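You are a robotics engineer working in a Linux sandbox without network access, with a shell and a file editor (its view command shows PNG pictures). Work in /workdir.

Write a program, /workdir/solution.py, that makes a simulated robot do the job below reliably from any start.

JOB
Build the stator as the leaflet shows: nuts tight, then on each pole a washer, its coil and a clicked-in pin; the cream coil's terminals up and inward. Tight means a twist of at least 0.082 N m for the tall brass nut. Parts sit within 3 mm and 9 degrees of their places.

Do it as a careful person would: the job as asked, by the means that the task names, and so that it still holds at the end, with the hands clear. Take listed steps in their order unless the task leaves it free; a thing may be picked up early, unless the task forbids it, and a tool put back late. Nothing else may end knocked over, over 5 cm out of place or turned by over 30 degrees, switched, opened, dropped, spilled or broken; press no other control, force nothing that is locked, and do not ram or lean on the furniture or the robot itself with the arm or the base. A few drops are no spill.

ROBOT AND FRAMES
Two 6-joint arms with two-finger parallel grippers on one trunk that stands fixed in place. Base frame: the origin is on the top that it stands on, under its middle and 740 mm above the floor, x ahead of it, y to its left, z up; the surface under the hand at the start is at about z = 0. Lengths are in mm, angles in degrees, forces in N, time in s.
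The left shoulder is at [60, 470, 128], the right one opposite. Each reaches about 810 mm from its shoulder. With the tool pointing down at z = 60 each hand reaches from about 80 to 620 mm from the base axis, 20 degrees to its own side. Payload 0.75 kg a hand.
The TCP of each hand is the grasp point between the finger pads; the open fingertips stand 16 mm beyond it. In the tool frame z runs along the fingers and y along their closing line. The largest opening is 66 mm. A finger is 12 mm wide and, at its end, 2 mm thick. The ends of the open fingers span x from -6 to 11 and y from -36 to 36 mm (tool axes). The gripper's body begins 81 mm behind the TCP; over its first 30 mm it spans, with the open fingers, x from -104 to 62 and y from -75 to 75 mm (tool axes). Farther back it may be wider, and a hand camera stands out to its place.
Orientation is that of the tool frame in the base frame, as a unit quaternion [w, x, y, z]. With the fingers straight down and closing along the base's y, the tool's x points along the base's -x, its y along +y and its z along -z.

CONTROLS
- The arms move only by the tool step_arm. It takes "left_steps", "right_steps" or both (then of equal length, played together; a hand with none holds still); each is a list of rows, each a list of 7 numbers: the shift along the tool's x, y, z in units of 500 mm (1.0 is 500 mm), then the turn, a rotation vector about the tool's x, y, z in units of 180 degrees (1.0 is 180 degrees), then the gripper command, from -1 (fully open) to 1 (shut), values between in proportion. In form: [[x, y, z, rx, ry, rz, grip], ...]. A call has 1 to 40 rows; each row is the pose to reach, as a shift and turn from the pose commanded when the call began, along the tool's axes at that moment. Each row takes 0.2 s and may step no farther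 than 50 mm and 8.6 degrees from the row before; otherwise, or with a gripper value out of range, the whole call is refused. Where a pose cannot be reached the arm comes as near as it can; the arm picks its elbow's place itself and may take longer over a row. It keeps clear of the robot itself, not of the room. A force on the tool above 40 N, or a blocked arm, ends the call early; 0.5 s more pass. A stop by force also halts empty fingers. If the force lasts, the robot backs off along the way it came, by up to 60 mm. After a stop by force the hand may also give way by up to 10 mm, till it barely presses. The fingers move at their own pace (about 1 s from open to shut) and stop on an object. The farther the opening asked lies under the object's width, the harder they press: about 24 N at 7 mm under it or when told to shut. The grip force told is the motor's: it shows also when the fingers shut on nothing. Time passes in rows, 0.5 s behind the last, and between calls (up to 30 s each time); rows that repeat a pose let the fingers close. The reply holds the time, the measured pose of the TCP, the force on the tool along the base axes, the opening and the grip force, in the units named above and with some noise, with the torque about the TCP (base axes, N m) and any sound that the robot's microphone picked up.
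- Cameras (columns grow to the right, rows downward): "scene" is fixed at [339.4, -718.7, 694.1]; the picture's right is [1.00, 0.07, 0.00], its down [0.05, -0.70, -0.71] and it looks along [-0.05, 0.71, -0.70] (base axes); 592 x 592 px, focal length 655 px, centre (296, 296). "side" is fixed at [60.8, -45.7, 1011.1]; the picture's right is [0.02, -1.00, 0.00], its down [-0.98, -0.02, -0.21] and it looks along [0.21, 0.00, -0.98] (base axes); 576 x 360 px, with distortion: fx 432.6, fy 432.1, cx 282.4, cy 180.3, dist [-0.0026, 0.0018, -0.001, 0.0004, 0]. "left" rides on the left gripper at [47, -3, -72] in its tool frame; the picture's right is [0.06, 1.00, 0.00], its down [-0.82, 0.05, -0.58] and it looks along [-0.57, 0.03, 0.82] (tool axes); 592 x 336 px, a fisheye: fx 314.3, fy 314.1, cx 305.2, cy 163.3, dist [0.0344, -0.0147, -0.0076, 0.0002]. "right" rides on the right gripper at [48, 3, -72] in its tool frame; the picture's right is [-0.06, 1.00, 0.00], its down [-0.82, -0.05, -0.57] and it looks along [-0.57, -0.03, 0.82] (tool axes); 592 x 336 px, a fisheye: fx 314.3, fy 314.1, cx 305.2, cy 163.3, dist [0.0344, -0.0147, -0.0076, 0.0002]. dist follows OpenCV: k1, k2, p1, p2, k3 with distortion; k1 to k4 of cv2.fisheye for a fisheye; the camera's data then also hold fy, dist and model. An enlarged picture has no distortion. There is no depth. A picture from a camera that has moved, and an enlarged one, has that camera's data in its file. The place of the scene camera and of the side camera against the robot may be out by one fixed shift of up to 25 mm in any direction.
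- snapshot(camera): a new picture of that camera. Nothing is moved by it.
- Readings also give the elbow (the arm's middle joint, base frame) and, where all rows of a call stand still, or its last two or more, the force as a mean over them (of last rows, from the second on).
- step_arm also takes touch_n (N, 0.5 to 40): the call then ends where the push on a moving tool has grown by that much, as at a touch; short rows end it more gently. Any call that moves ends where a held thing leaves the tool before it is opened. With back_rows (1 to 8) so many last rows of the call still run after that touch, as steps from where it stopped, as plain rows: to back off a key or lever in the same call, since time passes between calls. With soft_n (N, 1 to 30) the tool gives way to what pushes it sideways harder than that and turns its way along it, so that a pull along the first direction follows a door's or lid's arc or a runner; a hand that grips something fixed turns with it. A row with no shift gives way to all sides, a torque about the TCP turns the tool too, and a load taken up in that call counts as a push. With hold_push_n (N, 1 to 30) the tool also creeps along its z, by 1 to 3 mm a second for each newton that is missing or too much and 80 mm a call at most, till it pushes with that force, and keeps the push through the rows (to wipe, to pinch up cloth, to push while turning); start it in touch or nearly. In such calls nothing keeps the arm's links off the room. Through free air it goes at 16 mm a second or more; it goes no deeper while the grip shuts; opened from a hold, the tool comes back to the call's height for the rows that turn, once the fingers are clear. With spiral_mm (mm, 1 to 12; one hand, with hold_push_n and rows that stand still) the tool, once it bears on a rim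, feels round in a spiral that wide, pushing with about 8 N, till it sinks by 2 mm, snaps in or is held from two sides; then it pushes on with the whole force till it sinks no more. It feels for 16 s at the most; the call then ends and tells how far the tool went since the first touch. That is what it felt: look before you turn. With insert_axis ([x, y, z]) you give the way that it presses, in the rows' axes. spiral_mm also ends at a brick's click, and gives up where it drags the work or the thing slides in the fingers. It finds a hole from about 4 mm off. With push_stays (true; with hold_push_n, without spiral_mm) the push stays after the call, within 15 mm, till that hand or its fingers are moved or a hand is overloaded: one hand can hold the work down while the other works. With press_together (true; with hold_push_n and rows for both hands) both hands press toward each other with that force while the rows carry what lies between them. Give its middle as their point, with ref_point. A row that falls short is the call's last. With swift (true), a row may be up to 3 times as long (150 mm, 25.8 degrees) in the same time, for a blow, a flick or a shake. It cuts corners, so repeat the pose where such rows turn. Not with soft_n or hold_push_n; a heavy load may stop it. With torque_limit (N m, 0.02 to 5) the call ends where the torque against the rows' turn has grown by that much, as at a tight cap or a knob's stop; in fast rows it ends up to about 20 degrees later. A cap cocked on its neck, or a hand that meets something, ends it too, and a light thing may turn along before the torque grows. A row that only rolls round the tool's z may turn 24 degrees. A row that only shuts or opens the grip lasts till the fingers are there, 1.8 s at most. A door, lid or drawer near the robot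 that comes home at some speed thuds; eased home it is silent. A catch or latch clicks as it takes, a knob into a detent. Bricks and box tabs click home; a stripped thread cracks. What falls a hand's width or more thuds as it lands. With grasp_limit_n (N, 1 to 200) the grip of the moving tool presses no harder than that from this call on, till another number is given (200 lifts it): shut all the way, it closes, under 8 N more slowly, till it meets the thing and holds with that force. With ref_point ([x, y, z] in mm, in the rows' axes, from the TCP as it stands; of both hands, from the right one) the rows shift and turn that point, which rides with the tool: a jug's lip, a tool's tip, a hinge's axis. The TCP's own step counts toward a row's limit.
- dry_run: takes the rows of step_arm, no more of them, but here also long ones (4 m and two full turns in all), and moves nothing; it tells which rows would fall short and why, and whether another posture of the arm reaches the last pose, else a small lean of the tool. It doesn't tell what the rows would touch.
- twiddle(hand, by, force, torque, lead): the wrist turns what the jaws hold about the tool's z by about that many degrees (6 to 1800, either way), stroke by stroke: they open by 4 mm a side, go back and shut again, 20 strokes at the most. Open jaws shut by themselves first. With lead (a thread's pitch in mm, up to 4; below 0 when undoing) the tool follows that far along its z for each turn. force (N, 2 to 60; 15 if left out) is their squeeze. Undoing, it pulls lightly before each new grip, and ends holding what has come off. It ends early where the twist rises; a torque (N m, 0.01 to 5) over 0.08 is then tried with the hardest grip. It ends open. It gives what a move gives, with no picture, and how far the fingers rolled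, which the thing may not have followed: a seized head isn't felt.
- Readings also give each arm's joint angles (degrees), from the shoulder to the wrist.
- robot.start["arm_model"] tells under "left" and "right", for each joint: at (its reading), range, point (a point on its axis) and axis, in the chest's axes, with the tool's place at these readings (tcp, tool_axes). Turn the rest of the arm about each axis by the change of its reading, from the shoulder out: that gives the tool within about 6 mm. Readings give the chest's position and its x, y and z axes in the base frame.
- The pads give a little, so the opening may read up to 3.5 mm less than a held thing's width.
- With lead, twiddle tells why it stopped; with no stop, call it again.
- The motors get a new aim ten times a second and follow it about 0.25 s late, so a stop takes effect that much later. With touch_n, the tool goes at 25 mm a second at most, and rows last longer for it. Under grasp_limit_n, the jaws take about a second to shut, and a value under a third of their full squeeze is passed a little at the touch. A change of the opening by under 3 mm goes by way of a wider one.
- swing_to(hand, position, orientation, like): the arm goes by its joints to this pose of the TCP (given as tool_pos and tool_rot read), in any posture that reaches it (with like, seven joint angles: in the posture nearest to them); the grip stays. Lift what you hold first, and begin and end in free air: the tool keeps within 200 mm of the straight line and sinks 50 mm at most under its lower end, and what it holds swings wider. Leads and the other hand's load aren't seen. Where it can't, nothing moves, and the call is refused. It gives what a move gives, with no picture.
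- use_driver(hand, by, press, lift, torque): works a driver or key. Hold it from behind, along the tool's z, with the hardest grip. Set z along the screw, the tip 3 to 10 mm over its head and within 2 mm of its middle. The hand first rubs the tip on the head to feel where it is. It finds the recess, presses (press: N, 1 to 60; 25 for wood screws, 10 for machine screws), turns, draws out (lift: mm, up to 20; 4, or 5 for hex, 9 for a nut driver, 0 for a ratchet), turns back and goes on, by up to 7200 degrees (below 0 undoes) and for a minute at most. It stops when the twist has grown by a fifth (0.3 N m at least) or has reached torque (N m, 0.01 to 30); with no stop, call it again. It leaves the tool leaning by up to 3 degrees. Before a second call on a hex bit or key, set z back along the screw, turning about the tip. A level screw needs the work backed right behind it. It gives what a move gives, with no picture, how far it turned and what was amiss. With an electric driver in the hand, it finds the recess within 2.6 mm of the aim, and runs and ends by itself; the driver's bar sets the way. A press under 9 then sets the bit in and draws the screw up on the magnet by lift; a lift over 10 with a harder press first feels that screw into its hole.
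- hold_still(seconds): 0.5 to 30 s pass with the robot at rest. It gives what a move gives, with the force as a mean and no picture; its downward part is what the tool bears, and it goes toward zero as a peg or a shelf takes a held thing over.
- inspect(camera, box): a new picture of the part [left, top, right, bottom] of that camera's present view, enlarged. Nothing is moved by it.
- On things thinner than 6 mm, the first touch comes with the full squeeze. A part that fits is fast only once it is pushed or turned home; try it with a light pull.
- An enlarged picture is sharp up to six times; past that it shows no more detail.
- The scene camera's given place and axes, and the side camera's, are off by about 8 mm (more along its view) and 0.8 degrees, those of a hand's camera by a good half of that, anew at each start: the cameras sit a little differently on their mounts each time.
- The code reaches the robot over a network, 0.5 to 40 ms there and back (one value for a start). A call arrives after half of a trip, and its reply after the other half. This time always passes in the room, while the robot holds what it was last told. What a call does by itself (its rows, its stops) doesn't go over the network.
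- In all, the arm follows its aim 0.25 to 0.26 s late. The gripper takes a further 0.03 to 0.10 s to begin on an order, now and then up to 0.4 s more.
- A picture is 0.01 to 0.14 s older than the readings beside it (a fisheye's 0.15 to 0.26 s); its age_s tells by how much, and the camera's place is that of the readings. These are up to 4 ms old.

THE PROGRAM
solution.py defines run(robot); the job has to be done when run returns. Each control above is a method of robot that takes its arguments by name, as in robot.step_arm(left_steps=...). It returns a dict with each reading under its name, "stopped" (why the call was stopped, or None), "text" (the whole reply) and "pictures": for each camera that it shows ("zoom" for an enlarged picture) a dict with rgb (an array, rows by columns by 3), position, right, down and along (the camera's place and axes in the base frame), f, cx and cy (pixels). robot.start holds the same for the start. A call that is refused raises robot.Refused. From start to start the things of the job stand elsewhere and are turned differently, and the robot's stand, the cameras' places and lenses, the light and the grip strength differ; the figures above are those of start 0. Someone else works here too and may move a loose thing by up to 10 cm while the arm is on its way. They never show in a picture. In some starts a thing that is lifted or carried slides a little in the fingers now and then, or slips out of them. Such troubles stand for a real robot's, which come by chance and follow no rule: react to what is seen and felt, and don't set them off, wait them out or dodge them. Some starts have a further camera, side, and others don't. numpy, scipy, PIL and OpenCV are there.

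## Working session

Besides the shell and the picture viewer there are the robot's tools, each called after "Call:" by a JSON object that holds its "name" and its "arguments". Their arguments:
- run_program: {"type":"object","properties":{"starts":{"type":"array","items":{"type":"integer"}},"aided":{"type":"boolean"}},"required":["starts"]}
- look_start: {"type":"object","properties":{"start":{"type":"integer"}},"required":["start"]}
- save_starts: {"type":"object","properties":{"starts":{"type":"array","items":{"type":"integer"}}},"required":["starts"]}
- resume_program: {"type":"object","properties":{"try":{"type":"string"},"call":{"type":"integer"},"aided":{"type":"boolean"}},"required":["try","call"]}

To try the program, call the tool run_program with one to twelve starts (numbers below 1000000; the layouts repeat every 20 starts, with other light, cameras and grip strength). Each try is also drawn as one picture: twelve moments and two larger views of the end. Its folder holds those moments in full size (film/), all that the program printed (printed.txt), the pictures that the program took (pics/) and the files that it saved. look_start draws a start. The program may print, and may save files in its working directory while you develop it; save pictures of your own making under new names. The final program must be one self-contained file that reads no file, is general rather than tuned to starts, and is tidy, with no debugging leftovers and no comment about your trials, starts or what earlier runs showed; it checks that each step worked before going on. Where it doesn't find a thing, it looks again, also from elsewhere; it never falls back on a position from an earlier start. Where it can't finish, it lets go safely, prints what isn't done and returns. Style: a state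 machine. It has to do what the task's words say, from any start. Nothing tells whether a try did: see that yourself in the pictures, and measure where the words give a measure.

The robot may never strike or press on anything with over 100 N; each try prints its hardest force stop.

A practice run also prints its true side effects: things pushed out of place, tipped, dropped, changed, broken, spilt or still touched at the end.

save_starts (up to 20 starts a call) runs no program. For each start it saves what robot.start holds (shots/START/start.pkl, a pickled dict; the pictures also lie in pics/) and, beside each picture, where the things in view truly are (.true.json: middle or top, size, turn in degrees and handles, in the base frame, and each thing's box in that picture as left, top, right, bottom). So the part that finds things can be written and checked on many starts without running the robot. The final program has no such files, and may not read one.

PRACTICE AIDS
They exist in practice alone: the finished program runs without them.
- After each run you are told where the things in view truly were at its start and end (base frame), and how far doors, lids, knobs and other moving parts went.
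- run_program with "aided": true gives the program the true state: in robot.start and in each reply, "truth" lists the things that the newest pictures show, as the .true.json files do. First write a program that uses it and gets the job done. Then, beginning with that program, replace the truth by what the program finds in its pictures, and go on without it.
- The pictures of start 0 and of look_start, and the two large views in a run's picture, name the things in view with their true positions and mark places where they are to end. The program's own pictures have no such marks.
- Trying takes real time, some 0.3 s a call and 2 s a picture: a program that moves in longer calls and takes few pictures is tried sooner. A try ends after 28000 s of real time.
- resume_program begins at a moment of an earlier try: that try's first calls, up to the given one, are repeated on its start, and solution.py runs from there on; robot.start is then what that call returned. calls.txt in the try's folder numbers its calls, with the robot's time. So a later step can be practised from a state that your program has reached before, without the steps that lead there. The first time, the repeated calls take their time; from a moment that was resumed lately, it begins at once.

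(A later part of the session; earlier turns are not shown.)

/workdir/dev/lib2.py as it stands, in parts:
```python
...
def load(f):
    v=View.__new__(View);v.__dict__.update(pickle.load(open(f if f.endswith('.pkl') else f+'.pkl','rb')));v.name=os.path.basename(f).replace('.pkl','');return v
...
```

View /tmp/m.png

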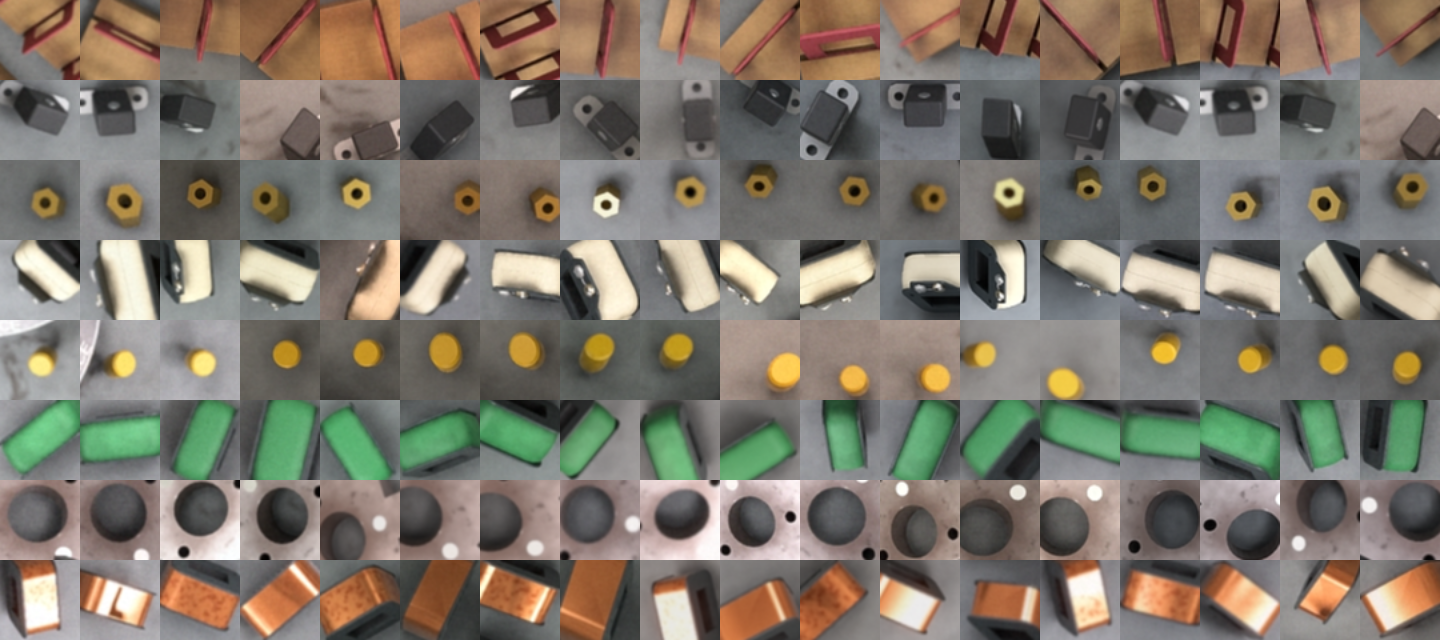

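```bash
cd /workdir; cut -c1-150 runs/015_start0/printed.txt | tail -22; cut -c1-110 runs/016_start0/printed.txt | head -27; python3 - <<'E'
import pickle,numpy as np
st=pickle.load(open('shots/0/start.pkl','rb'));print(st['arm_model']['right']['range']);print(st['text'][-300:])
E
```

```text
turned 158 #95 t194 [   0.23    0.58    4.46    1.33    2.38 -157.72] J6 159.1 [-2.1 -2.3  4.8] 11.2 0.01 
turned 456 #102 t206 [   0.78   -0.37    5.48    1.22    1.47 -157.76] J6 159.2 [ 0.9  2.4 -5.4] 11.2 0.03 
turned 754 #109 t217 [   0.78   -0.98    3.85    1.41    1.85 -157.62] J6 159.0 [-0.6 -1.7 -0.7] 11.2 0.04 
turned 1053 #116 t228 [   0.51    0.08    2.13    1.3     2.27 -157.78] J6 159.2 [ 1.5  3.  -0.2] 11.2 0.01 
turned 1352 #123 t238 [   0.37    0.1     2.02    1.57    2.18 -157.81] J6 159.1 [-0.1  0.8  0.6] 11.2 0.03 
turned 1650 #130 t250 [   0.57    0.06    2.6     1.19    2.12 -157.74] J6 159.2 [ 1.5  3.1 -0.3] 11.2 0.01 
turned 1950 #137 t261 [   0.54    0.05    2.37    1.42    1.98 -157.86] J6 159.2 [2.2 2.5 0.3] 11.2 0.0 
turned 2163 #144 t272 [  1.43   0.63   0.31   2.08   0.4  -73.13] J6 74.4 [-2.1 -2.1  2.7] 11.5 -0.16 stopped in row 4 (right hand): the torque grew b
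['stopped in row 4 (right hand): the torque grew by the amount asked; the commanded pose is now the measured one']
CHECKPOINT nut call 144
tight 1.5 #147 t275 [  1.28   0.68   0.43   1.88   0.62 -72.98] J6 74.4 [-0.9 -1.5 -8.8] 11.2 -0.01 
tight 1.7 #149 t277 [  1.24   0.7    0.61   1.85   0.64 -74.24] J6 75.7 [-0.7  2.2 -7.1] 11.2 -0.01 
tight 1.7 #151 t280 [  1.16   0.74   0.77   1.86   0.66 -75.79] J6 77.2 [ -3.4  -2.9 -14.3] 11.2 0.05 
tight 1.8 #153 t282 [  1.1    0.64   0.8    1.83   0.67 -77.19] J6 78.6 [ 0.8  2.3 -4.2] 11.2 0.05 
tight 2.0 #155 t284 [  1.16   0.54   1.09   1.89   0.58 -78.54] J6 79.9 [ -2.3  -2.2 -11. ] 11.2 0.1 
tight 2.0 #157 t286 [  1.05   0.55   1.09   1.77   0.64 -80.  ] J6 81.4 [-0.3  1.  -6.9] 11.2 0.09 
tight 2.3 #159 t289 [  1.02   0.55   1.25   1.9    0.62 -81.29] J6 82.6 [ -2.   -0.7 -10.8] 11.5 0.08 
tight 2.0 #161 t291 [  1.01   0.56   1.3    1.83   0.59 -83.08] J6 84.4 [ 0.6  1.1 -5.3] 11.5 0.11 
tight 2.2 #163 t293 [  1.04   0.57   1.38   1.82   0.62 -84.34] J6 85.7 [ 0.5  1.9 -9. ] 11.5 0.15 
tight 2.3 #165 t296 [  1.02   0.56   1.54   1.83   0.63 -85.79] J6 87.1 [ -3.2  -1.7 -15.8] 11.5 0.13 
[]
0.9435853308830242 [  0.2    0.44   0.17   0.16  -0.2  -21.08] [([355.0, -71.0, 60.0], 177.0, 0, [54.0, 66.0])]
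relax 0.5 J6 73.5 11.5 -0.1 24.1 -178.0  
[ -0.9  -1.1 -10.9]
t 1.8 0.7 J6 76.6 11.2 0.08 24.2 -178.0  
t 2.2 0.9 J6 80.2 11.2 0.15 23.6 -178.0  
t 2.4 1.1 J6 84.0 11.2 0.16 23.9 -180.0  
t 2.7 1.2 J6 87.7 11.5 0.17 24.0 178.0  
t 2.3 1.4 J6 92.1 11.5 0.19 24.0 177.0  
t 2.7 1.5 J6 95.7 11.9 0.18 23.9 177.0  
t 2.5 1.6 J6 99.9 12.2 0.18 23.7 176.0  
t 2.8 1.5 J6 103.6 12.2 0.18 23.9 176.0  
t 2.3 1.6 J6 108.1 12.2 0.05 23.8 176.0  
b 1.3 1.7 J6 106.1 11.9 -0.02 24.5 176.0  
b 1.2 1.8 J6 103.2 11.5 -0.03 24.4 176.0  
b 1.1 1.9 J6 100.3 11.5 -0.01 24.3 176.0  
b 0.8 2.0 J6 97.6 10.8 -0.07 24.2 176.0  
b 1.1 2.0 J6 94.3 10.8 -0.04 24.1 176.0  
b 0.8 2.0 J6 91.6 10.8 -0.08 24.0 176.0  
b 0.7 2.1 J6 88.7 10.4 -0.1 24.3 176.0  
b 0.4 2.1 J6 86.0 10.8 -0.1 23.7 176.0  
b 0.3 1.9 J6 83.1 10.1 -0.17 24.1 176.0  
t 2.7 2.0 J6 88.7 10.1 0.24 24.2 171.0  
t 2.2 2.2 J6 97.2 9.4 0.06 23.7 170.0  
t 2.1 2.4 J6 105.3 7.6 0.09 23.7 170.0  
t 2.0 2.0 J6 113.4 6.5 0.11 24.1 170.0  
t 2.2 2.5 J6 121.2 5.8 0.13 24.5 170.0  
t 1.7 2.7 J6 129.7 1.4 0.04 23.3 170.0  
time: 300.3
[[-175.0, 175.0], [-104.0, 70.0], [0.0, 0.0], [2.0, 178.0], [-175.0, 175.0], [-105.0, 126.0], [-175.0, 175.0]]
[-1.0, 0.2, 0.1]
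right_moment: [0.01, -0.06, 0.03]
right_grip_width: 65.9
right_grasp_force: 0.1
right_joint angles: [52.1, 18.4, 0.0, 63.7, 0.1, 98.7, 51.8]
right_elbow: [152.9, -351.0, 394.1]
chest position: [-0.0, -0.1, 128.0]
chest axes: [[1.0, -0.0002, 0.0], [0.0002, 1.0, 0.0], [0.0, 0.0, 1.0]]
```

```bash
cd /workdir; ls -la . src dev; wc -l src/* dev/*.py; cat dev/mk.sh
```

```text
.:
total 92
drwxr-xr-x  8 agent agent  4096 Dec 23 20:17 .
drwxr-xr-x 22 root  root   4096 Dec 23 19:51 ..
drwxr-xr-x  2 agent agent  4096 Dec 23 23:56 dev
drwxr-xr-x  2 agent agent  4096 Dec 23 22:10 pics
drwxr-xr-x 42 agent agent  4096 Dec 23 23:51 runs
drwxr-xr-x 22 agent agent  4096 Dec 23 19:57 shots
-rw-r--r--  1 agent agent 59805 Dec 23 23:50 solution.py
drwxr-xr-x  2 agent agent  4096 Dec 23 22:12 src
drwxr-xr-x  3 agent agent  4096 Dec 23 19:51 start0

dev:
total 224
drwxr-xr-x 2 agent agent 4096 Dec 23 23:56 .
drwxr-xr-x 8 agent agent 4096 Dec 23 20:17 ..
-rw-r--r-- 1 agent agent 1416 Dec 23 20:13 an_fric.py
-rw-r--r-- 1 agent agent 2251 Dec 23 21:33 common.py
-rw-r--r-- 1 agent agent 1948 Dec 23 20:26 exp2.py
-rw-r--r-- 1 agent agent 2153 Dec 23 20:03 exp_base.py
-rw-r--r-- 1 agent agent 2772 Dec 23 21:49 exp_c.py
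-rw-r--r-- 1 agent agent 1598 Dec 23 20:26 exp_cal.py
-rw-r--r-- 1 agent agent 1850 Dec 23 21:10 exp_core.py
-rw-r--r-- 1 agent agent 1768 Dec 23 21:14 exp_core2.py
-rw-r--r-- 1 agent agent 6314 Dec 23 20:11 exp_fric.py
-rw-r--r-- 1 agent agent 6139 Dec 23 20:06 exp_geo.py
-rw-r--r-- 1 agent agent 1189 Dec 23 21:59 exp_m.py
-rw-r--r-- 1 agent agent 3678 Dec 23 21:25 exp_nut.py
-rw-r--r-- 1 agent agent 1269 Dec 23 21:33 exp_nut2.py
-rw-r--r-- 1 agent agent  669 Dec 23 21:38 exp_nut3.py
-rw-r--r-- 1 agent agent 2029 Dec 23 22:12 exp_p.py
-rw-r--r-- 1 agent agent 2088 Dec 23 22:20 exp_p2.py
-rw-r--r-- 1 agent agent 1038 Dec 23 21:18 exp_rep.py
-rw-r--r-- 1 agent agent  948 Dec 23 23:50 exp_s.py
-rw-r--r-- 1 agent agent 1541 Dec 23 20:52 exp_settle.py
-rw-r--r-- 1 agent agent 2125 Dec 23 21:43 exp_w.py
-rw-r--r-- 1 agent agent 4403 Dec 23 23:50 harness.py
-rw-r--r-- 1 agent agent 2373 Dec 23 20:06 kin0.py
-rw-r--r-- 1 agent agent 3389 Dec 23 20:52 lib.py
-rw-r--r-- 1 agent agent 2800 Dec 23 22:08 lib2.py
-rw-r--r-- 1 agent agent   99 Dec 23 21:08 mk.sh
-rw-r--r-- 1 agent agent 4780 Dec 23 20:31 models0.py
-rw-r--r-- 1 agent agent  798 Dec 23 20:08 mont.py
-rw-r--r-- 1 agent agent 1142 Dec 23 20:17 t1.py
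-rw-r--r-- 1 agent agent  752 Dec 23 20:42 t10.py
-rw-r--r-- 1 agent agent  519 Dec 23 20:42 t11.py
-rw-r--r-- 1 agent agent 1173 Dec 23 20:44 t12.py
-rw-r--r-- 1 agent agent 1526 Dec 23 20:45 t13.py
-rw-r--r-- 1 agent agent 1086 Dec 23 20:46 t14.py
-rw-r--r-- 1 agent agent  886 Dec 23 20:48 t15.py
-rw-r--r-- 1 agent agent 1240 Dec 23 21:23 t16.py
-rw-r--r-- 1 agent agent  826 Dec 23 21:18 t17.py
-rw-r--r-- 1 agent agent  776 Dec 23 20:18 t2.py
-rw-r--r-- 1 agent agent 2862 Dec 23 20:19 t3.py
-rw-r--r-- 1 agent agent 1088 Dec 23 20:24 t4.py
-rw-r--r-- 1 agent agent 1202 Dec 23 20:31 t5.py
-rw-r--r-- 1 agent agent 2248 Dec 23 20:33 t6.py
-rw-r--r-- 1 agent agent  432 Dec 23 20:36 t7.py
-rw-r--r-- 1 agent agent 1043 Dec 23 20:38 t8.py
-rw-r--r-- 1 agent agent 1335 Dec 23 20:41 t9.py
-rw-r--r-- 1 agent agent 1737 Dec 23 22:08 u1.py
-rw-r--r-- 1 agent agent 3400 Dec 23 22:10 u2.py
-rw-r--r-- 1 agent agent  628 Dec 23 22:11 u3.py
-rw-r--r-- 1 agent agent 1427 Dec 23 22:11 u4.py
-rw-r--r-- 1 agent agent  652 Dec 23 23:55 v1.py
-rw-r--r-- 1 agent agent 1427 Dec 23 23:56 v2.py

src:
total 80
drwxr-xr-x 2 agent agent  4096 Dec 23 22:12 .
drwxr-xr-x 8 agent agent  4096 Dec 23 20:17 ..
-rw-r--r-- 1 agent agent  1812 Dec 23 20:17 a_geom.py
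-rw-r--r-- 1 agent agent  6318 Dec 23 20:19 b_shape.py
-rw-r--r-- 1 agent agent 11191 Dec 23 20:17 c_view.py
-rw-r--r-- 1 agent agent  4317 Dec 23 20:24 d_link.py
-rw-r--r-- 1 agent agent  5514 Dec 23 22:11 e_parts.py
-rw-r--r-- 1 agent agent 10586 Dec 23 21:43 f_arm.py
-rw-r--r-- 1 agent agent  7722 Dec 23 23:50 g_room.py
-rw-r--r-- 1 agent agent  4123 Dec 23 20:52 h_sight.py
-rw-r--r-- 1 agent agent  2848 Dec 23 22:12 i_kit.py
    75 src/a_geom.py
   127 src/b_shape.py
   217 src/c_view.py
    84 src/d_link.py
   116 src/e_parts.py
   198 src/f_arm.py
   166 src/g_room.py
    77 src/h_sight.py
    46 src/i_kit.py
    24 dev/an_fric.py
    28 dev/common.py
    31 dev/exp2.py
    37 dev/exp_base.py
    30 dev/exp_c.py
    31 dev/exp_cal.py
    24 dev/exp_core.py
    25 dev/exp_core2.py
   121 dev/exp_fric.py
   122 dev/exp_geo.py
    19 dev/exp_m.py
    50 dev/exp_nut.py
    20 dev/exp_nut2.py
    12 dev/exp_nut3.py
    24 dev/exp_p.py
    28 dev/exp_p2.py
    21 dev/exp_rep.py
    15 dev/exp_s.py
    28 dev/exp_settle.py
    28 dev/exp_w.py
    77 dev/harness.py
    46 dev/kin0.py
    62 dev/lib.py
    43 dev/lib2.py
    75 dev/models0.py
    15 dev/mont.py
    18 dev/t1.py
     8 dev/t10.py
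     7 dev/t11.py
    21 dev/t12.py
    22 dev/t13.py
    16 dev/t14.py
    11 dev/t15.py
    24 dev/t16.py
    15 dev/t17.py
    14 dev/t2.py
    39 dev/t3.py
    17 dev/t4.py
    21 dev/t5.py
    38 dev/t6.py
     8 dev/t7.py
    21 dev/t8.py
    22 dev/t9.py
    25 dev/u1.py
    48 dev/u2.py
    10 dev/u3.py
    20 dev/u4.py
    10 dev/v1.py
    26 dev/v2.py
  2603 total
cd /workdir; (echo "import copy, itertools"; cat src/[a-z]_*.py dev/harness.py "$@") > solution.py
```

```bash
cd /workdir; cat src/a_geom.py src/b_shape.py src/c_view.py
```

```text
import cv2
import numpy as np
from scipy.spatial.transform import Rotation

cv2.setNumThreads(1)

# ---------------------------------------------------------------------------------------------
# Frames: 4 x 4 matrices in mm. Small moves are 6-vectors: shift in mm, then turn in degrees.
# ---------------------------------------------------------------------------------------------

RAD = np.pi / 180
EYE = np.eye(4)
UP = np.array([0.0, 0.0, 1.0])


def frame(rot=None, pos=(0, 0, 0)):
    out = np.eye(4)
    if rot is not None:
        out[:3, :3] = rot
    out[:3, 3] = pos
    return out


def shift(x=0.0, y=0.0, z=0.0):
    return frame(None, (x, y, z))


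def turn(x=0.0, y=0.0, z=0.0):
    return frame(cv2.Rodrigues(np.array([x, y, z], float) * RAD)[0])


def nudge(d):
    return shift(*d[:3]) @ turn(*d[3:])


def inv(pose):
    return frame(pose[:3, :3].T, -pose[:3, :3].T @ pose[:3, 3])


def gap(a, b):
    """The small move d, in a's axes, with a @ nudge(d) == b."""
    d = inv(a) @ b
    return np.r_[d[:3, 3], Rotation.from_matrix(d[:3, :3]).as_rotvec() / RAD]


def carry(pose, points):
    return np.asarray(points, float) @ pose[:3, :3].T + pose[:3, 3]


def norm(v):
    return np.linalg.norm(v, axis=-1)


def unit(v):
    return v / np.maximum(norm(v), 1e-9)[..., None]


def heading(v):
    return np.arctan2(v[1], v[0]) / RAD


def wrap(angle, period=360.0):
    return (angle + period / 2) % period - period / 2


def spread(shifts, turns, about=EYE):
    """Covariance of a small move whose independent parts are given in the frame `about`."""
    rot, pos = about[:3, :3], about[:3, 3]
    m = np.zeros((6, 6))
    m[:3, :3] = m[3:, 3:] = rot
    m[:3, 3:] = np.cross(pos, rot.T).T * RAD
    m = m * np.r_[np.broadcast_to(shifts, 3), np.broadcast_to(turns, 3)]
    return m @ m.T


# ---------------------------------------------------------------------------------------------
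# Shapes: stacks of outlines, kept as sampled edges (to fit) and as solids (to hide and avoid).
# ---------------------------------------------------------------------------------------------

def circle(radius, x=0.0, y=0.0, n=32):
    a = np.arange(n) * 2 * np.pi / n
    return np.c_[x + radius * np.cos(a), y + radius * np.sin(a)]


def oblong(hx, hy, radius=0.0, n=5):
    corners = np.array([[1, 1], [-1, 1], [-1, -1], [1, -1]])
    if not radius:
        return corners * np.array([hx, hy], float)
    a = (np.arange(4)[:, None] + np.linspace(0, 1, n + 1)) * np.pi / 2
    arcs = radius * np.stack([np.cos(a), np.sin(a)], -1)
    return ((corners * [hx - radius, hy - radius])[:, None] + arcs).reshape(-1, 2)


def spun(outline, angle):
    return outline @ turn(z=angle)[:2, :2].T


class Solid:
    """An extruded outline with holes; it tells how deep points lie in it."""

    def __init__(self, outline, holes, low, high, pose):
        self.back, self.low, self.high = inv(pose), low, high
        self.cell = max(0.15, np.ptp(outline, axis=0).max() / 400)
        self.corner = outline.min(0) - 1
        self.far = outline.max(0) + 1
        mask = np.zeros(np.ceil((self.far - self.corner) / self.cell + 1).astype(int)[::-1], np.uint8)
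        for loop, value in [(outline, 1)] + [(hole, 0) for hole in holes]:
            points = np.round((loop - self.corner) / self.cell * 16).astype(np.int32)
            cv2.fillPoly(mask, [points], value, shift=4)
        self.depth = cv2.distanceTransform(mask, cv2.DIST_L2, 3) * self.cell

    def hides(self, eye, points, margin=0.4):
        eye, points = carry(self.back, eye), carry(self.back, points)
        ray = eye - points
        ray[np.abs(ray) < 1e-9] = 1e-9
        a = (np.r_[self.corner, self.low + margin / 2] - points) / ray
        b = (np.r_[self.far, self.high - margin / 2] - points) / ray
        enter, leave = np.maximum(np.minimum(a, b).max(1), 0), np.minimum(np.maximum(a, b).min(1), 1)
        hit = np.flatnonzero(enter < leave)
        along = enter[hit, None] + (leave - enter)[hit, None] * np.linspace(0, 1, 20)
        cells = ((points[hit, None, :2] + along[..., None] * ray[hit, None, :2] - self.corner) / self.cell + 0.5)
        cells = cells.astype(int)
        hidden = np.zeros(len(points), bool)
        hidden[hit] = self.depth[cells[..., 1], cells[..., 0]].max(1, initial=0) > margin + self.cell
        return hidden


class Shape:
    """Edge samples: place, tangent, the two faces' normals, crease or not, and dark side if any."""

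    def __init__(self, spacing):
        self.spacing, self.solids = spacing, []
        self.samples = np.zeros((0, 14))

    def edge(self, a, b, left, right, crease, tone=0):
        """Straight edges from a to b; tone 1 means that the left, seen from outside, is darker."""
        a, b, left, right = (np.atleast_2d(np.asarray(v, float)) for v in (a, b, left, right))
        flags = np.c_[np.broadcast_to(crease, len(a)), np.broadcast_to(tone, len(a))]
        reach = np.cumsum(norm(b - a)) / self.spacing
        count = np.diff(np.r_[0, np.floor(reach + 0.537)]).astype(int)
        which = np.repeat(np.arange(len(a)), count)
        part = (np.arange(len(which)) - np.repeat(np.cumsum(count) - count, count) + 0.5) / count[which]
        rows = np.c_[a, unit(b - a), left, right, flags][which]
        rows[:, :3] += (b - a)[which] * part[:, None]
        self.samples = np.vstack([self.samples, rows])

    def loft(self, outline, levels, pose=EYE, creases=None, hole=False, tone=0, sides=True):
        """Walls through levels of (z, inset). creases: per level 1 sharp, 0 rounded, None unused."""
        outline = outline[::-1] if hole else outline
        step = unit(np.roll(outline, -1, 0) - outline)
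        out = np.c_[step[:, 1], -step[:, 0]]
        before = np.roll(out, 1, 0)
        bend = (out * before).sum(1)
        mitre = (out + before) / (1 + bend)[:, None]
        rings = [carry(pose, np.c_[outline - inset * mitre, np.full(len(outline), z)]) for z, inset in levels]
        along = np.c_[step, np.zeros(len(step))] @ pose[:3, :3].T
        cap = np.tile(pose[:3, 2], (len(outline), 1))
        faces = [-cap] + [unit(np.cross(along, b - a)) for a, b in zip(rings, rings[1:])] + [cap]
        for k, ring in enumerate(rings):
            crease = 1 if creases is None else creases[k]
            if crease is not None:
                mine = tone if k == len(rings) - 1 else tone * (k == 0) * -1
                self.edge(ring, np.roll(ring, -1, 0), faces[k + 1], faces[k], crease, -mine if hole else mine)
            if sides and k and norm(ring[0] - rings[k - 1][0]) > 2.07 * self.spacing:
                self.edge(rings[k - 1], ring, np.roll(faces[k], 1, 0), faces[k], bend < np.cos(40 * RAD))

    def mark(self, outline, z, tone, pose=EYE):
        """A flat outline on a face that looks along z; tone 1 if it is darker inside, -1 if lighter."""
        ring = carry(pose, np.c_[outline, np.full(len(outline), z)])
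        cap = np.tile(pose[:3, 2], (len(ring), 1))
        self.edge(ring, np.roll(ring, -1, 0), cap, cap, 1, tone)

    def solid(self, outline, low, high, pose=EYE, holes=()):
        self.solids.append(Solid(outline, holes, low, high, pose))

    def add(self, other, pose=EYE):
        rows = other.samples.copy()
        rows[:, :3] = carry(pose, rows[:, :3])
        for k in (3, 6, 9):
            rows[:, k:k + 3] = rows[:, k:k + 3] @ pose[:3, :3].T
        self.samples = np.vstack([self.samples, rows])
        for solid in other.solids:
            solid = copy.copy(solid)
            solid.back = solid.back @ inv(pose)
            self.solids.append(solid)
        return self

    def hides(self, eye, points, margin=0.4):
        hidden = np.zeros(len(points), bool)
        for solid in self.solids:
            hidden |= solid.hides(eye, points, margin)
        return hidden

    def seen_from(self, eye):
        rows = self.samples
        ray = unit(eye - rows[:, :3])
        left, right = (ray * rows[:, 6:9]).sum(1), (ray * rows[:, 9:12]).sum(1)
        outline = (left > 0) != (right > 0)
        rows = rows[outline | ((rows[:, 12] > 0) & (left > 0))]
        return rows[~self.hides(eye, rows[:, :3])]


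# ---------------------------------------------------------------------------------------------
# Pictures, and fitting a shape's edges to one.
# ---------------------------------------------------------------------------------------------

BINS = 16


class View:
    """One picture with its lens. Points and poses are given in the camera's own frame."""

    def __init__(self, picture):
        self.rgb = np.ascontiguousarray(picture["rgb"])
        self.size = np.array(self.rgb.shape[1::-1])
        self.f = np.array([picture["f"], picture.get("fy", picture["f"])])
        self.centre = np.array([picture["cx"], picture["cy"]]) - 0.5
        self.fisheye = np.array(picture["dist"], float) if picture.get("model") == "fisheye" else None
        axes = np.array([picture["right"], picture["down"], picture["along"]]).T
        self.pose = frame(Rotation.from_matrix(axes).as_matrix(), picture["position"])
        self.free = np.ones(self.rgb.shape[:2], bool)
        self.slopes, self.maps = {}, {}

    def project(self, points):
        points = np.asarray(points, float)
        flat = points[..., :2] / np.maximum(points[..., 2:], 1e-3)
        if self.fisheye is not None:
            radius = np.maximum(norm(flat), 1e-9)
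            angle = np.arctan(radius)
            flat = flat * (angle * np.polyval(np.r_[self.fisheye[::-1], 1], angle ** 2) / radius)[..., None]
        return self.centre + self.f * flat

    def rays(self, pixels):
        flat = (np.asarray(pixels, float) - self.centre) / self.f
        if self.fisheye is not None:
            angle = radius = np.maximum(norm(flat), 1e-9)
            for _ in range(5):
                angle = radius / np.polyval(np.r_[self.fisheye[::-1], 1], angle ** 2)
            flat = flat * (np.tan(np.minimum(angle, 1.5)) / radius)[..., None]
        return unit(np.concatenate([flat, np.ones(flat.shape[:-1] + (1,))], -1))

    def shows(self, pixels, border=3):
        inside = ((pixels >= border) & (pixels <= self.size - 1 - border)).all(-1)
        cells = np.clip(np.round(pixels), 0, self.size - 1).astype(int)
        return inside & self.free[cells[..., 1], cells[..., 0]]

    def slope(self, level):
        """Slopes of brightness and of two hues, in a picture halved `level` times."""
        if level not in self.slopes:
            r, g, b = np.sqrt(self.rgb.astype(np.float32) + 8).transpose(2, 0, 1)
            image = cv2.merge([(r + g + b) / 3, r - g, (r + g) / 2 - b])
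            for _ in range(level):
                image = cv2.pyrDown(image)
            image = cv2.GaussianBlur(image, (0, 0), 0.6 if level else 1.0)
            self.slopes[level] = [cv2.Sobel(image, cv2.CV_32F, 1 - k, k, scale=0.125) for k in (0, 1)]
        return self.slopes[level]

    def edge_maps(self, level):
        """For each direction: how much each pixel looks like an edge that gets lighter that way,
        and after those, how much like an edge across that direction of any kind."""
        if level not in self.maps:
            gx, gy = self.slope(level)
            xx, xy, yy = (gx * gx).sum(2), (gx * gy).sum(2), (gy * gy).sum(2)
            power = xx + yy
            around = cv2.GaussianBlur(power, (0, 0), 2.5)
            strength = power / (power + around + 0.08 ** 2)
            angle = 0.5 * np.arctan2(2 * xy, xx - yy)
            signed, plain = [], []
            for k in range(BINS):
                way = 2 * np.pi * k / BINS
                if k < BINS // 2:
                    plain.append(strength * np.cos(angle - way) ** 12)
                lighter = gx[..., 0] * np.cos(way) + gy[..., 0] * np.sin(way) > 0
                signed.append(plain[k % (BINS // 2)] * lighter * 1.3)
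            maps = np.array([cv2.GaussianBlur(m.astype(np.float32), (0, 0), 0.8) for m in signed + plain])
            maps[:, ~self.free[::2 ** level, ::2 ** level]] = 0.1
            self.maps[level] = np.pad(maps, ((0, 0), (1, 1), (1, 1)), constant_values=0.1)
        return self.maps[level]


class Outline:
    """The samples of a shape that a view shows at a pose, with their places in the picture."""

    def __init__(self, view, shape, pose, blockers=(), most=700, border=3):
        rows = shape.seen_from(inv(pose)[:3, 3])
        points = carry(pose, rows[:, :3])
        pixels = view.project(points)
        keep = points[:, 2] > 20
        keep &= view.shows(pixels, border) if border > 0 else (np.abs(pixels - view.size / 2) < view.size / 2 - border).all(1)
        rows, points = rows[keep], points[keep]
        for other, place in blockers:
            keep = ~other.hides(inv(place)[:3, 3], carry(inv(place), points))
            rows, points = rows[keep], points[keep]
        length = norm(np.cross(rows[:, 3:6] @ pose[:3, :3].T, unit(points)))
        rows = rows[length > 0.25]
        if len(rows) > most:
            rows = rows[np.linspace(0, len(rows) - 1, most).astype(int)]
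        self.view, self.rows, self.tone = view, rows, rows[:, 13]
        self.move(pose)

    def move(self, pose):
        """Pixels, normals (towards the lighter side, if known) and their change with a small move."""
        view, rows, rot = self.view, self.rows, pose[:3, :3]
        points = carry(pose, rows[:, :3])
        self.pixels = view.project(points)
        lens = np.stack([view.project(points + 0.01 * e) - self.pixels for e in np.eye(3)], -1) @ rot / 0.01
        along = unit(np.einsum("nij,nj->ni", lens, rows[:, 3:6]))
        self.normals = np.c_[-along[:, 1], along[:, 0]] * np.where(self.tone < 0, -1, 1)[:, None]
        self.change = np.concatenate([lens, np.cross(rows[:, None, :3], lens) * RAD], -1)

    def score(self, level, offsets):
        """Mean edge evidence for each set of pixel offsets (sets x samples x 2)."""
        maps = self.view.edge_maps(level)
        bins = np.round(np.arctan2(self.normals[:, 1], self.normals[:, 0]) * BINS / (2 * np.pi)).astype(int)
        bins = np.where(self.tone != 0, bins % BINS, BINS + bins % (BINS // 2))
        cells = ((self.pixels.astype(np.float32) + offsets) * np.float32(0.5 ** level) + np.float32(1.5))
        cells = cells.astype(np.int32)
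        _, rows, columns = maps.shape
        index = (bins * rows + np.clip(cells[..., 1], 0, rows - 1)) * columns + np.clip(cells[..., 0], 0, columns - 1)
        return maps.ravel()[index].mean(-1)

    def nearest_edges(self, reach):
        """Distance along each normal to the likeliest edge nearby, and how clear that edge is."""
        steps = np.arange(-reach - 1, reach + 1.1, 0.5)
        along = np.c_[self.normals[:, 1], -self.normals[:, 0]]
        gx, gy = self.view.slope(0)
        sx = sy = 0
        for side in (-1.5, 0, 1.5):
            at = ((self.pixels + side * along)[:, None] + steps[:, None] * self.normals[:, None]).astype(np.float32)
            sx = sx + cv2.remap(gx, at, None, cv2.INTER_LINEAR) / 3
            sy = sy + cv2.remap(gy, at, None, cv2.INTER_LINEAR) / 3
        nx, ny = self.normals.T[:, :, None, None]
        across, skew = sx * nx + sy * ny, norm(sx * ny - sy * nx)
        height = norm(across)
        middle = height[:, 1:-1]
        clear = np.maximum(middle - 1.5 * skew[:, 1:-1], 0)
        clear *= (middle >= height[:, :-2]) & (middle > height[:, 2:])
        clear *= (self.tone == 0)[:, None] | (across[:, 1:-1, 0] > 0)
        clear = clear ** 2 / (clear ** 2 + 0.07 ** 2 + (0.3 * height.max(1, keepdims=True)) ** 2)
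        best = (clear / (1 + (2 * steps[1:-1] / reach) ** 2)).argmax(1)
        rows = np.arange(len(best))
        a, b, c = (height[rows, best + k] for k in range(3))
        peak = np.clip(0.25 * (a - c) / np.minimum(a - 2 * b + c, -1e-9), -0.25, 0.25)
        return steps[best + 1] + peak, clear[rows, best]


class Fit:
    """A shape's pose in the camera frame. quality: the share of its edges that were found there."""

    def __init__(self, pose, quality=0.0, count=0, info=None):
        self.pose, self.quality, self.count = pose, quality, count
        self.info = np.zeros((6, 6)) if info is None else info


def search(view, shape, pose, cov, blockers=(), tries=500):
    """Random search, from coarse to fine, for the pose within cov that lies best on edges."""
    rng = np.random.default_rng(0)
    root = np.linalg.cholesky(cov + 1e-8 * np.eye(6))
    mean, width = np.zeros(6), np.eye(6)
    line = Outline(view, shape, pose, blockers, most=220)
    if len(line.rows) < 12:
        return pose
    extent = norm(np.ptp(line.pixels, axis=0))
    for _ in range(14):
        line.move(pose @ nudge(root @ mean))
        steps = rng.standard_normal((tries, 6)) @ width.T
        steps[0] = 0
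        offsets = (steps @ (line.change @ root).reshape(-1, 6).T).astype(np.float32).reshape(tries, -1, 2)
        wander = np.sqrt((offsets[:40] ** 2).mean())
        level = int(np.clip(np.log2(min(wander / 2, extent / 35)), 0, 3))
        score = line.score(level, offsets) - 0.002 * ((mean + steps) ** 2).sum(1)
        best = steps[np.argsort(-score)[:tries // 25]]
        weight = np.linspace(2, 0, len(best)) ** 2
        centre = weight @ best / weight.sum()
        mean = mean + centre
        width = np.linalg.cholesky(0.75 * np.cov((best - centre).T) + 0.2 * width @ width.T + 1e-9 * np.eye(6))
        if wander < 1.0:
            break
    return pose @ nudge(root @ mean)


def refine(view, shape, pose, cov, blockers=(), prior=None):
    """Robust least squares on the distances to nearby edges, held towards the prior pose by cov."""
    prior = pose if prior is None else prior
    stiff = np.linalg.inv(cov + 1e-8 * np.eye(6))
    for k, reach in enumerate((5, 4, 3, 2, 2, 2)):
        if k in (0, 3):
            line = Outline(view, shape, pose, blockers)
        if len(line.rows) < 12:
            return Fit(pose)
        line.move(pose)
        miss, clear = line.nearest_edges(reach)
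        slope = np.einsum("ni,nij->nj", line.normals, line.change)
        step = np.zeros(6)
        for _ in range(3):
            weight = clear / (1 + ((miss - slope @ step) / (0.4 * reach)) ** 2) ** 2
            info = slope.T * weight @ slope * 0.5
            step = np.linalg.solve(info + stiff, 0.5 * slope.T @ (weight * miss) + stiff @ gap(pose, prior))
        pose = pose @ nudge(step)
    found = np.minimum(2.5 * clear, 1) * (np.abs(miss - slope @ step) < 1.2)
    return Fit(pose, float(found.mean()), len(found), info)


def slide(view, shape, pose, reach, blockers=()):
    """The best sideways shift of a pose within reach (mm), by trying all; also its score."""
    line = Outline(view, shape, pose, blockers, most=200)
    if len(line.rows) < 12:
        return pose, 0.0
    distance = norm(carry(pose, line.rows[:, :3].mean(0)))
    span = reach * view.f[0] / distance
    level = int(np.clip(np.log2(min(span / 10, norm(np.ptp(line.pixels, axis=0)) / 35)), 0, 3))
    steps = np.arange(-span, span + 1, max(2 ** level, span / 25), dtype=np.float32)
    offsets = np.stack(np.meshgrid(steps, steps), -1).reshape(-1, 1, 2)
    score = line.score(level, offsets)
    middle = line.pixels.mean(0)
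    before, after = view.rays([middle, middle + offsets[score.argmax(), 0]])
    return turn(*np.cross(before, after) / RAD) @ pose, float(score.max())
```

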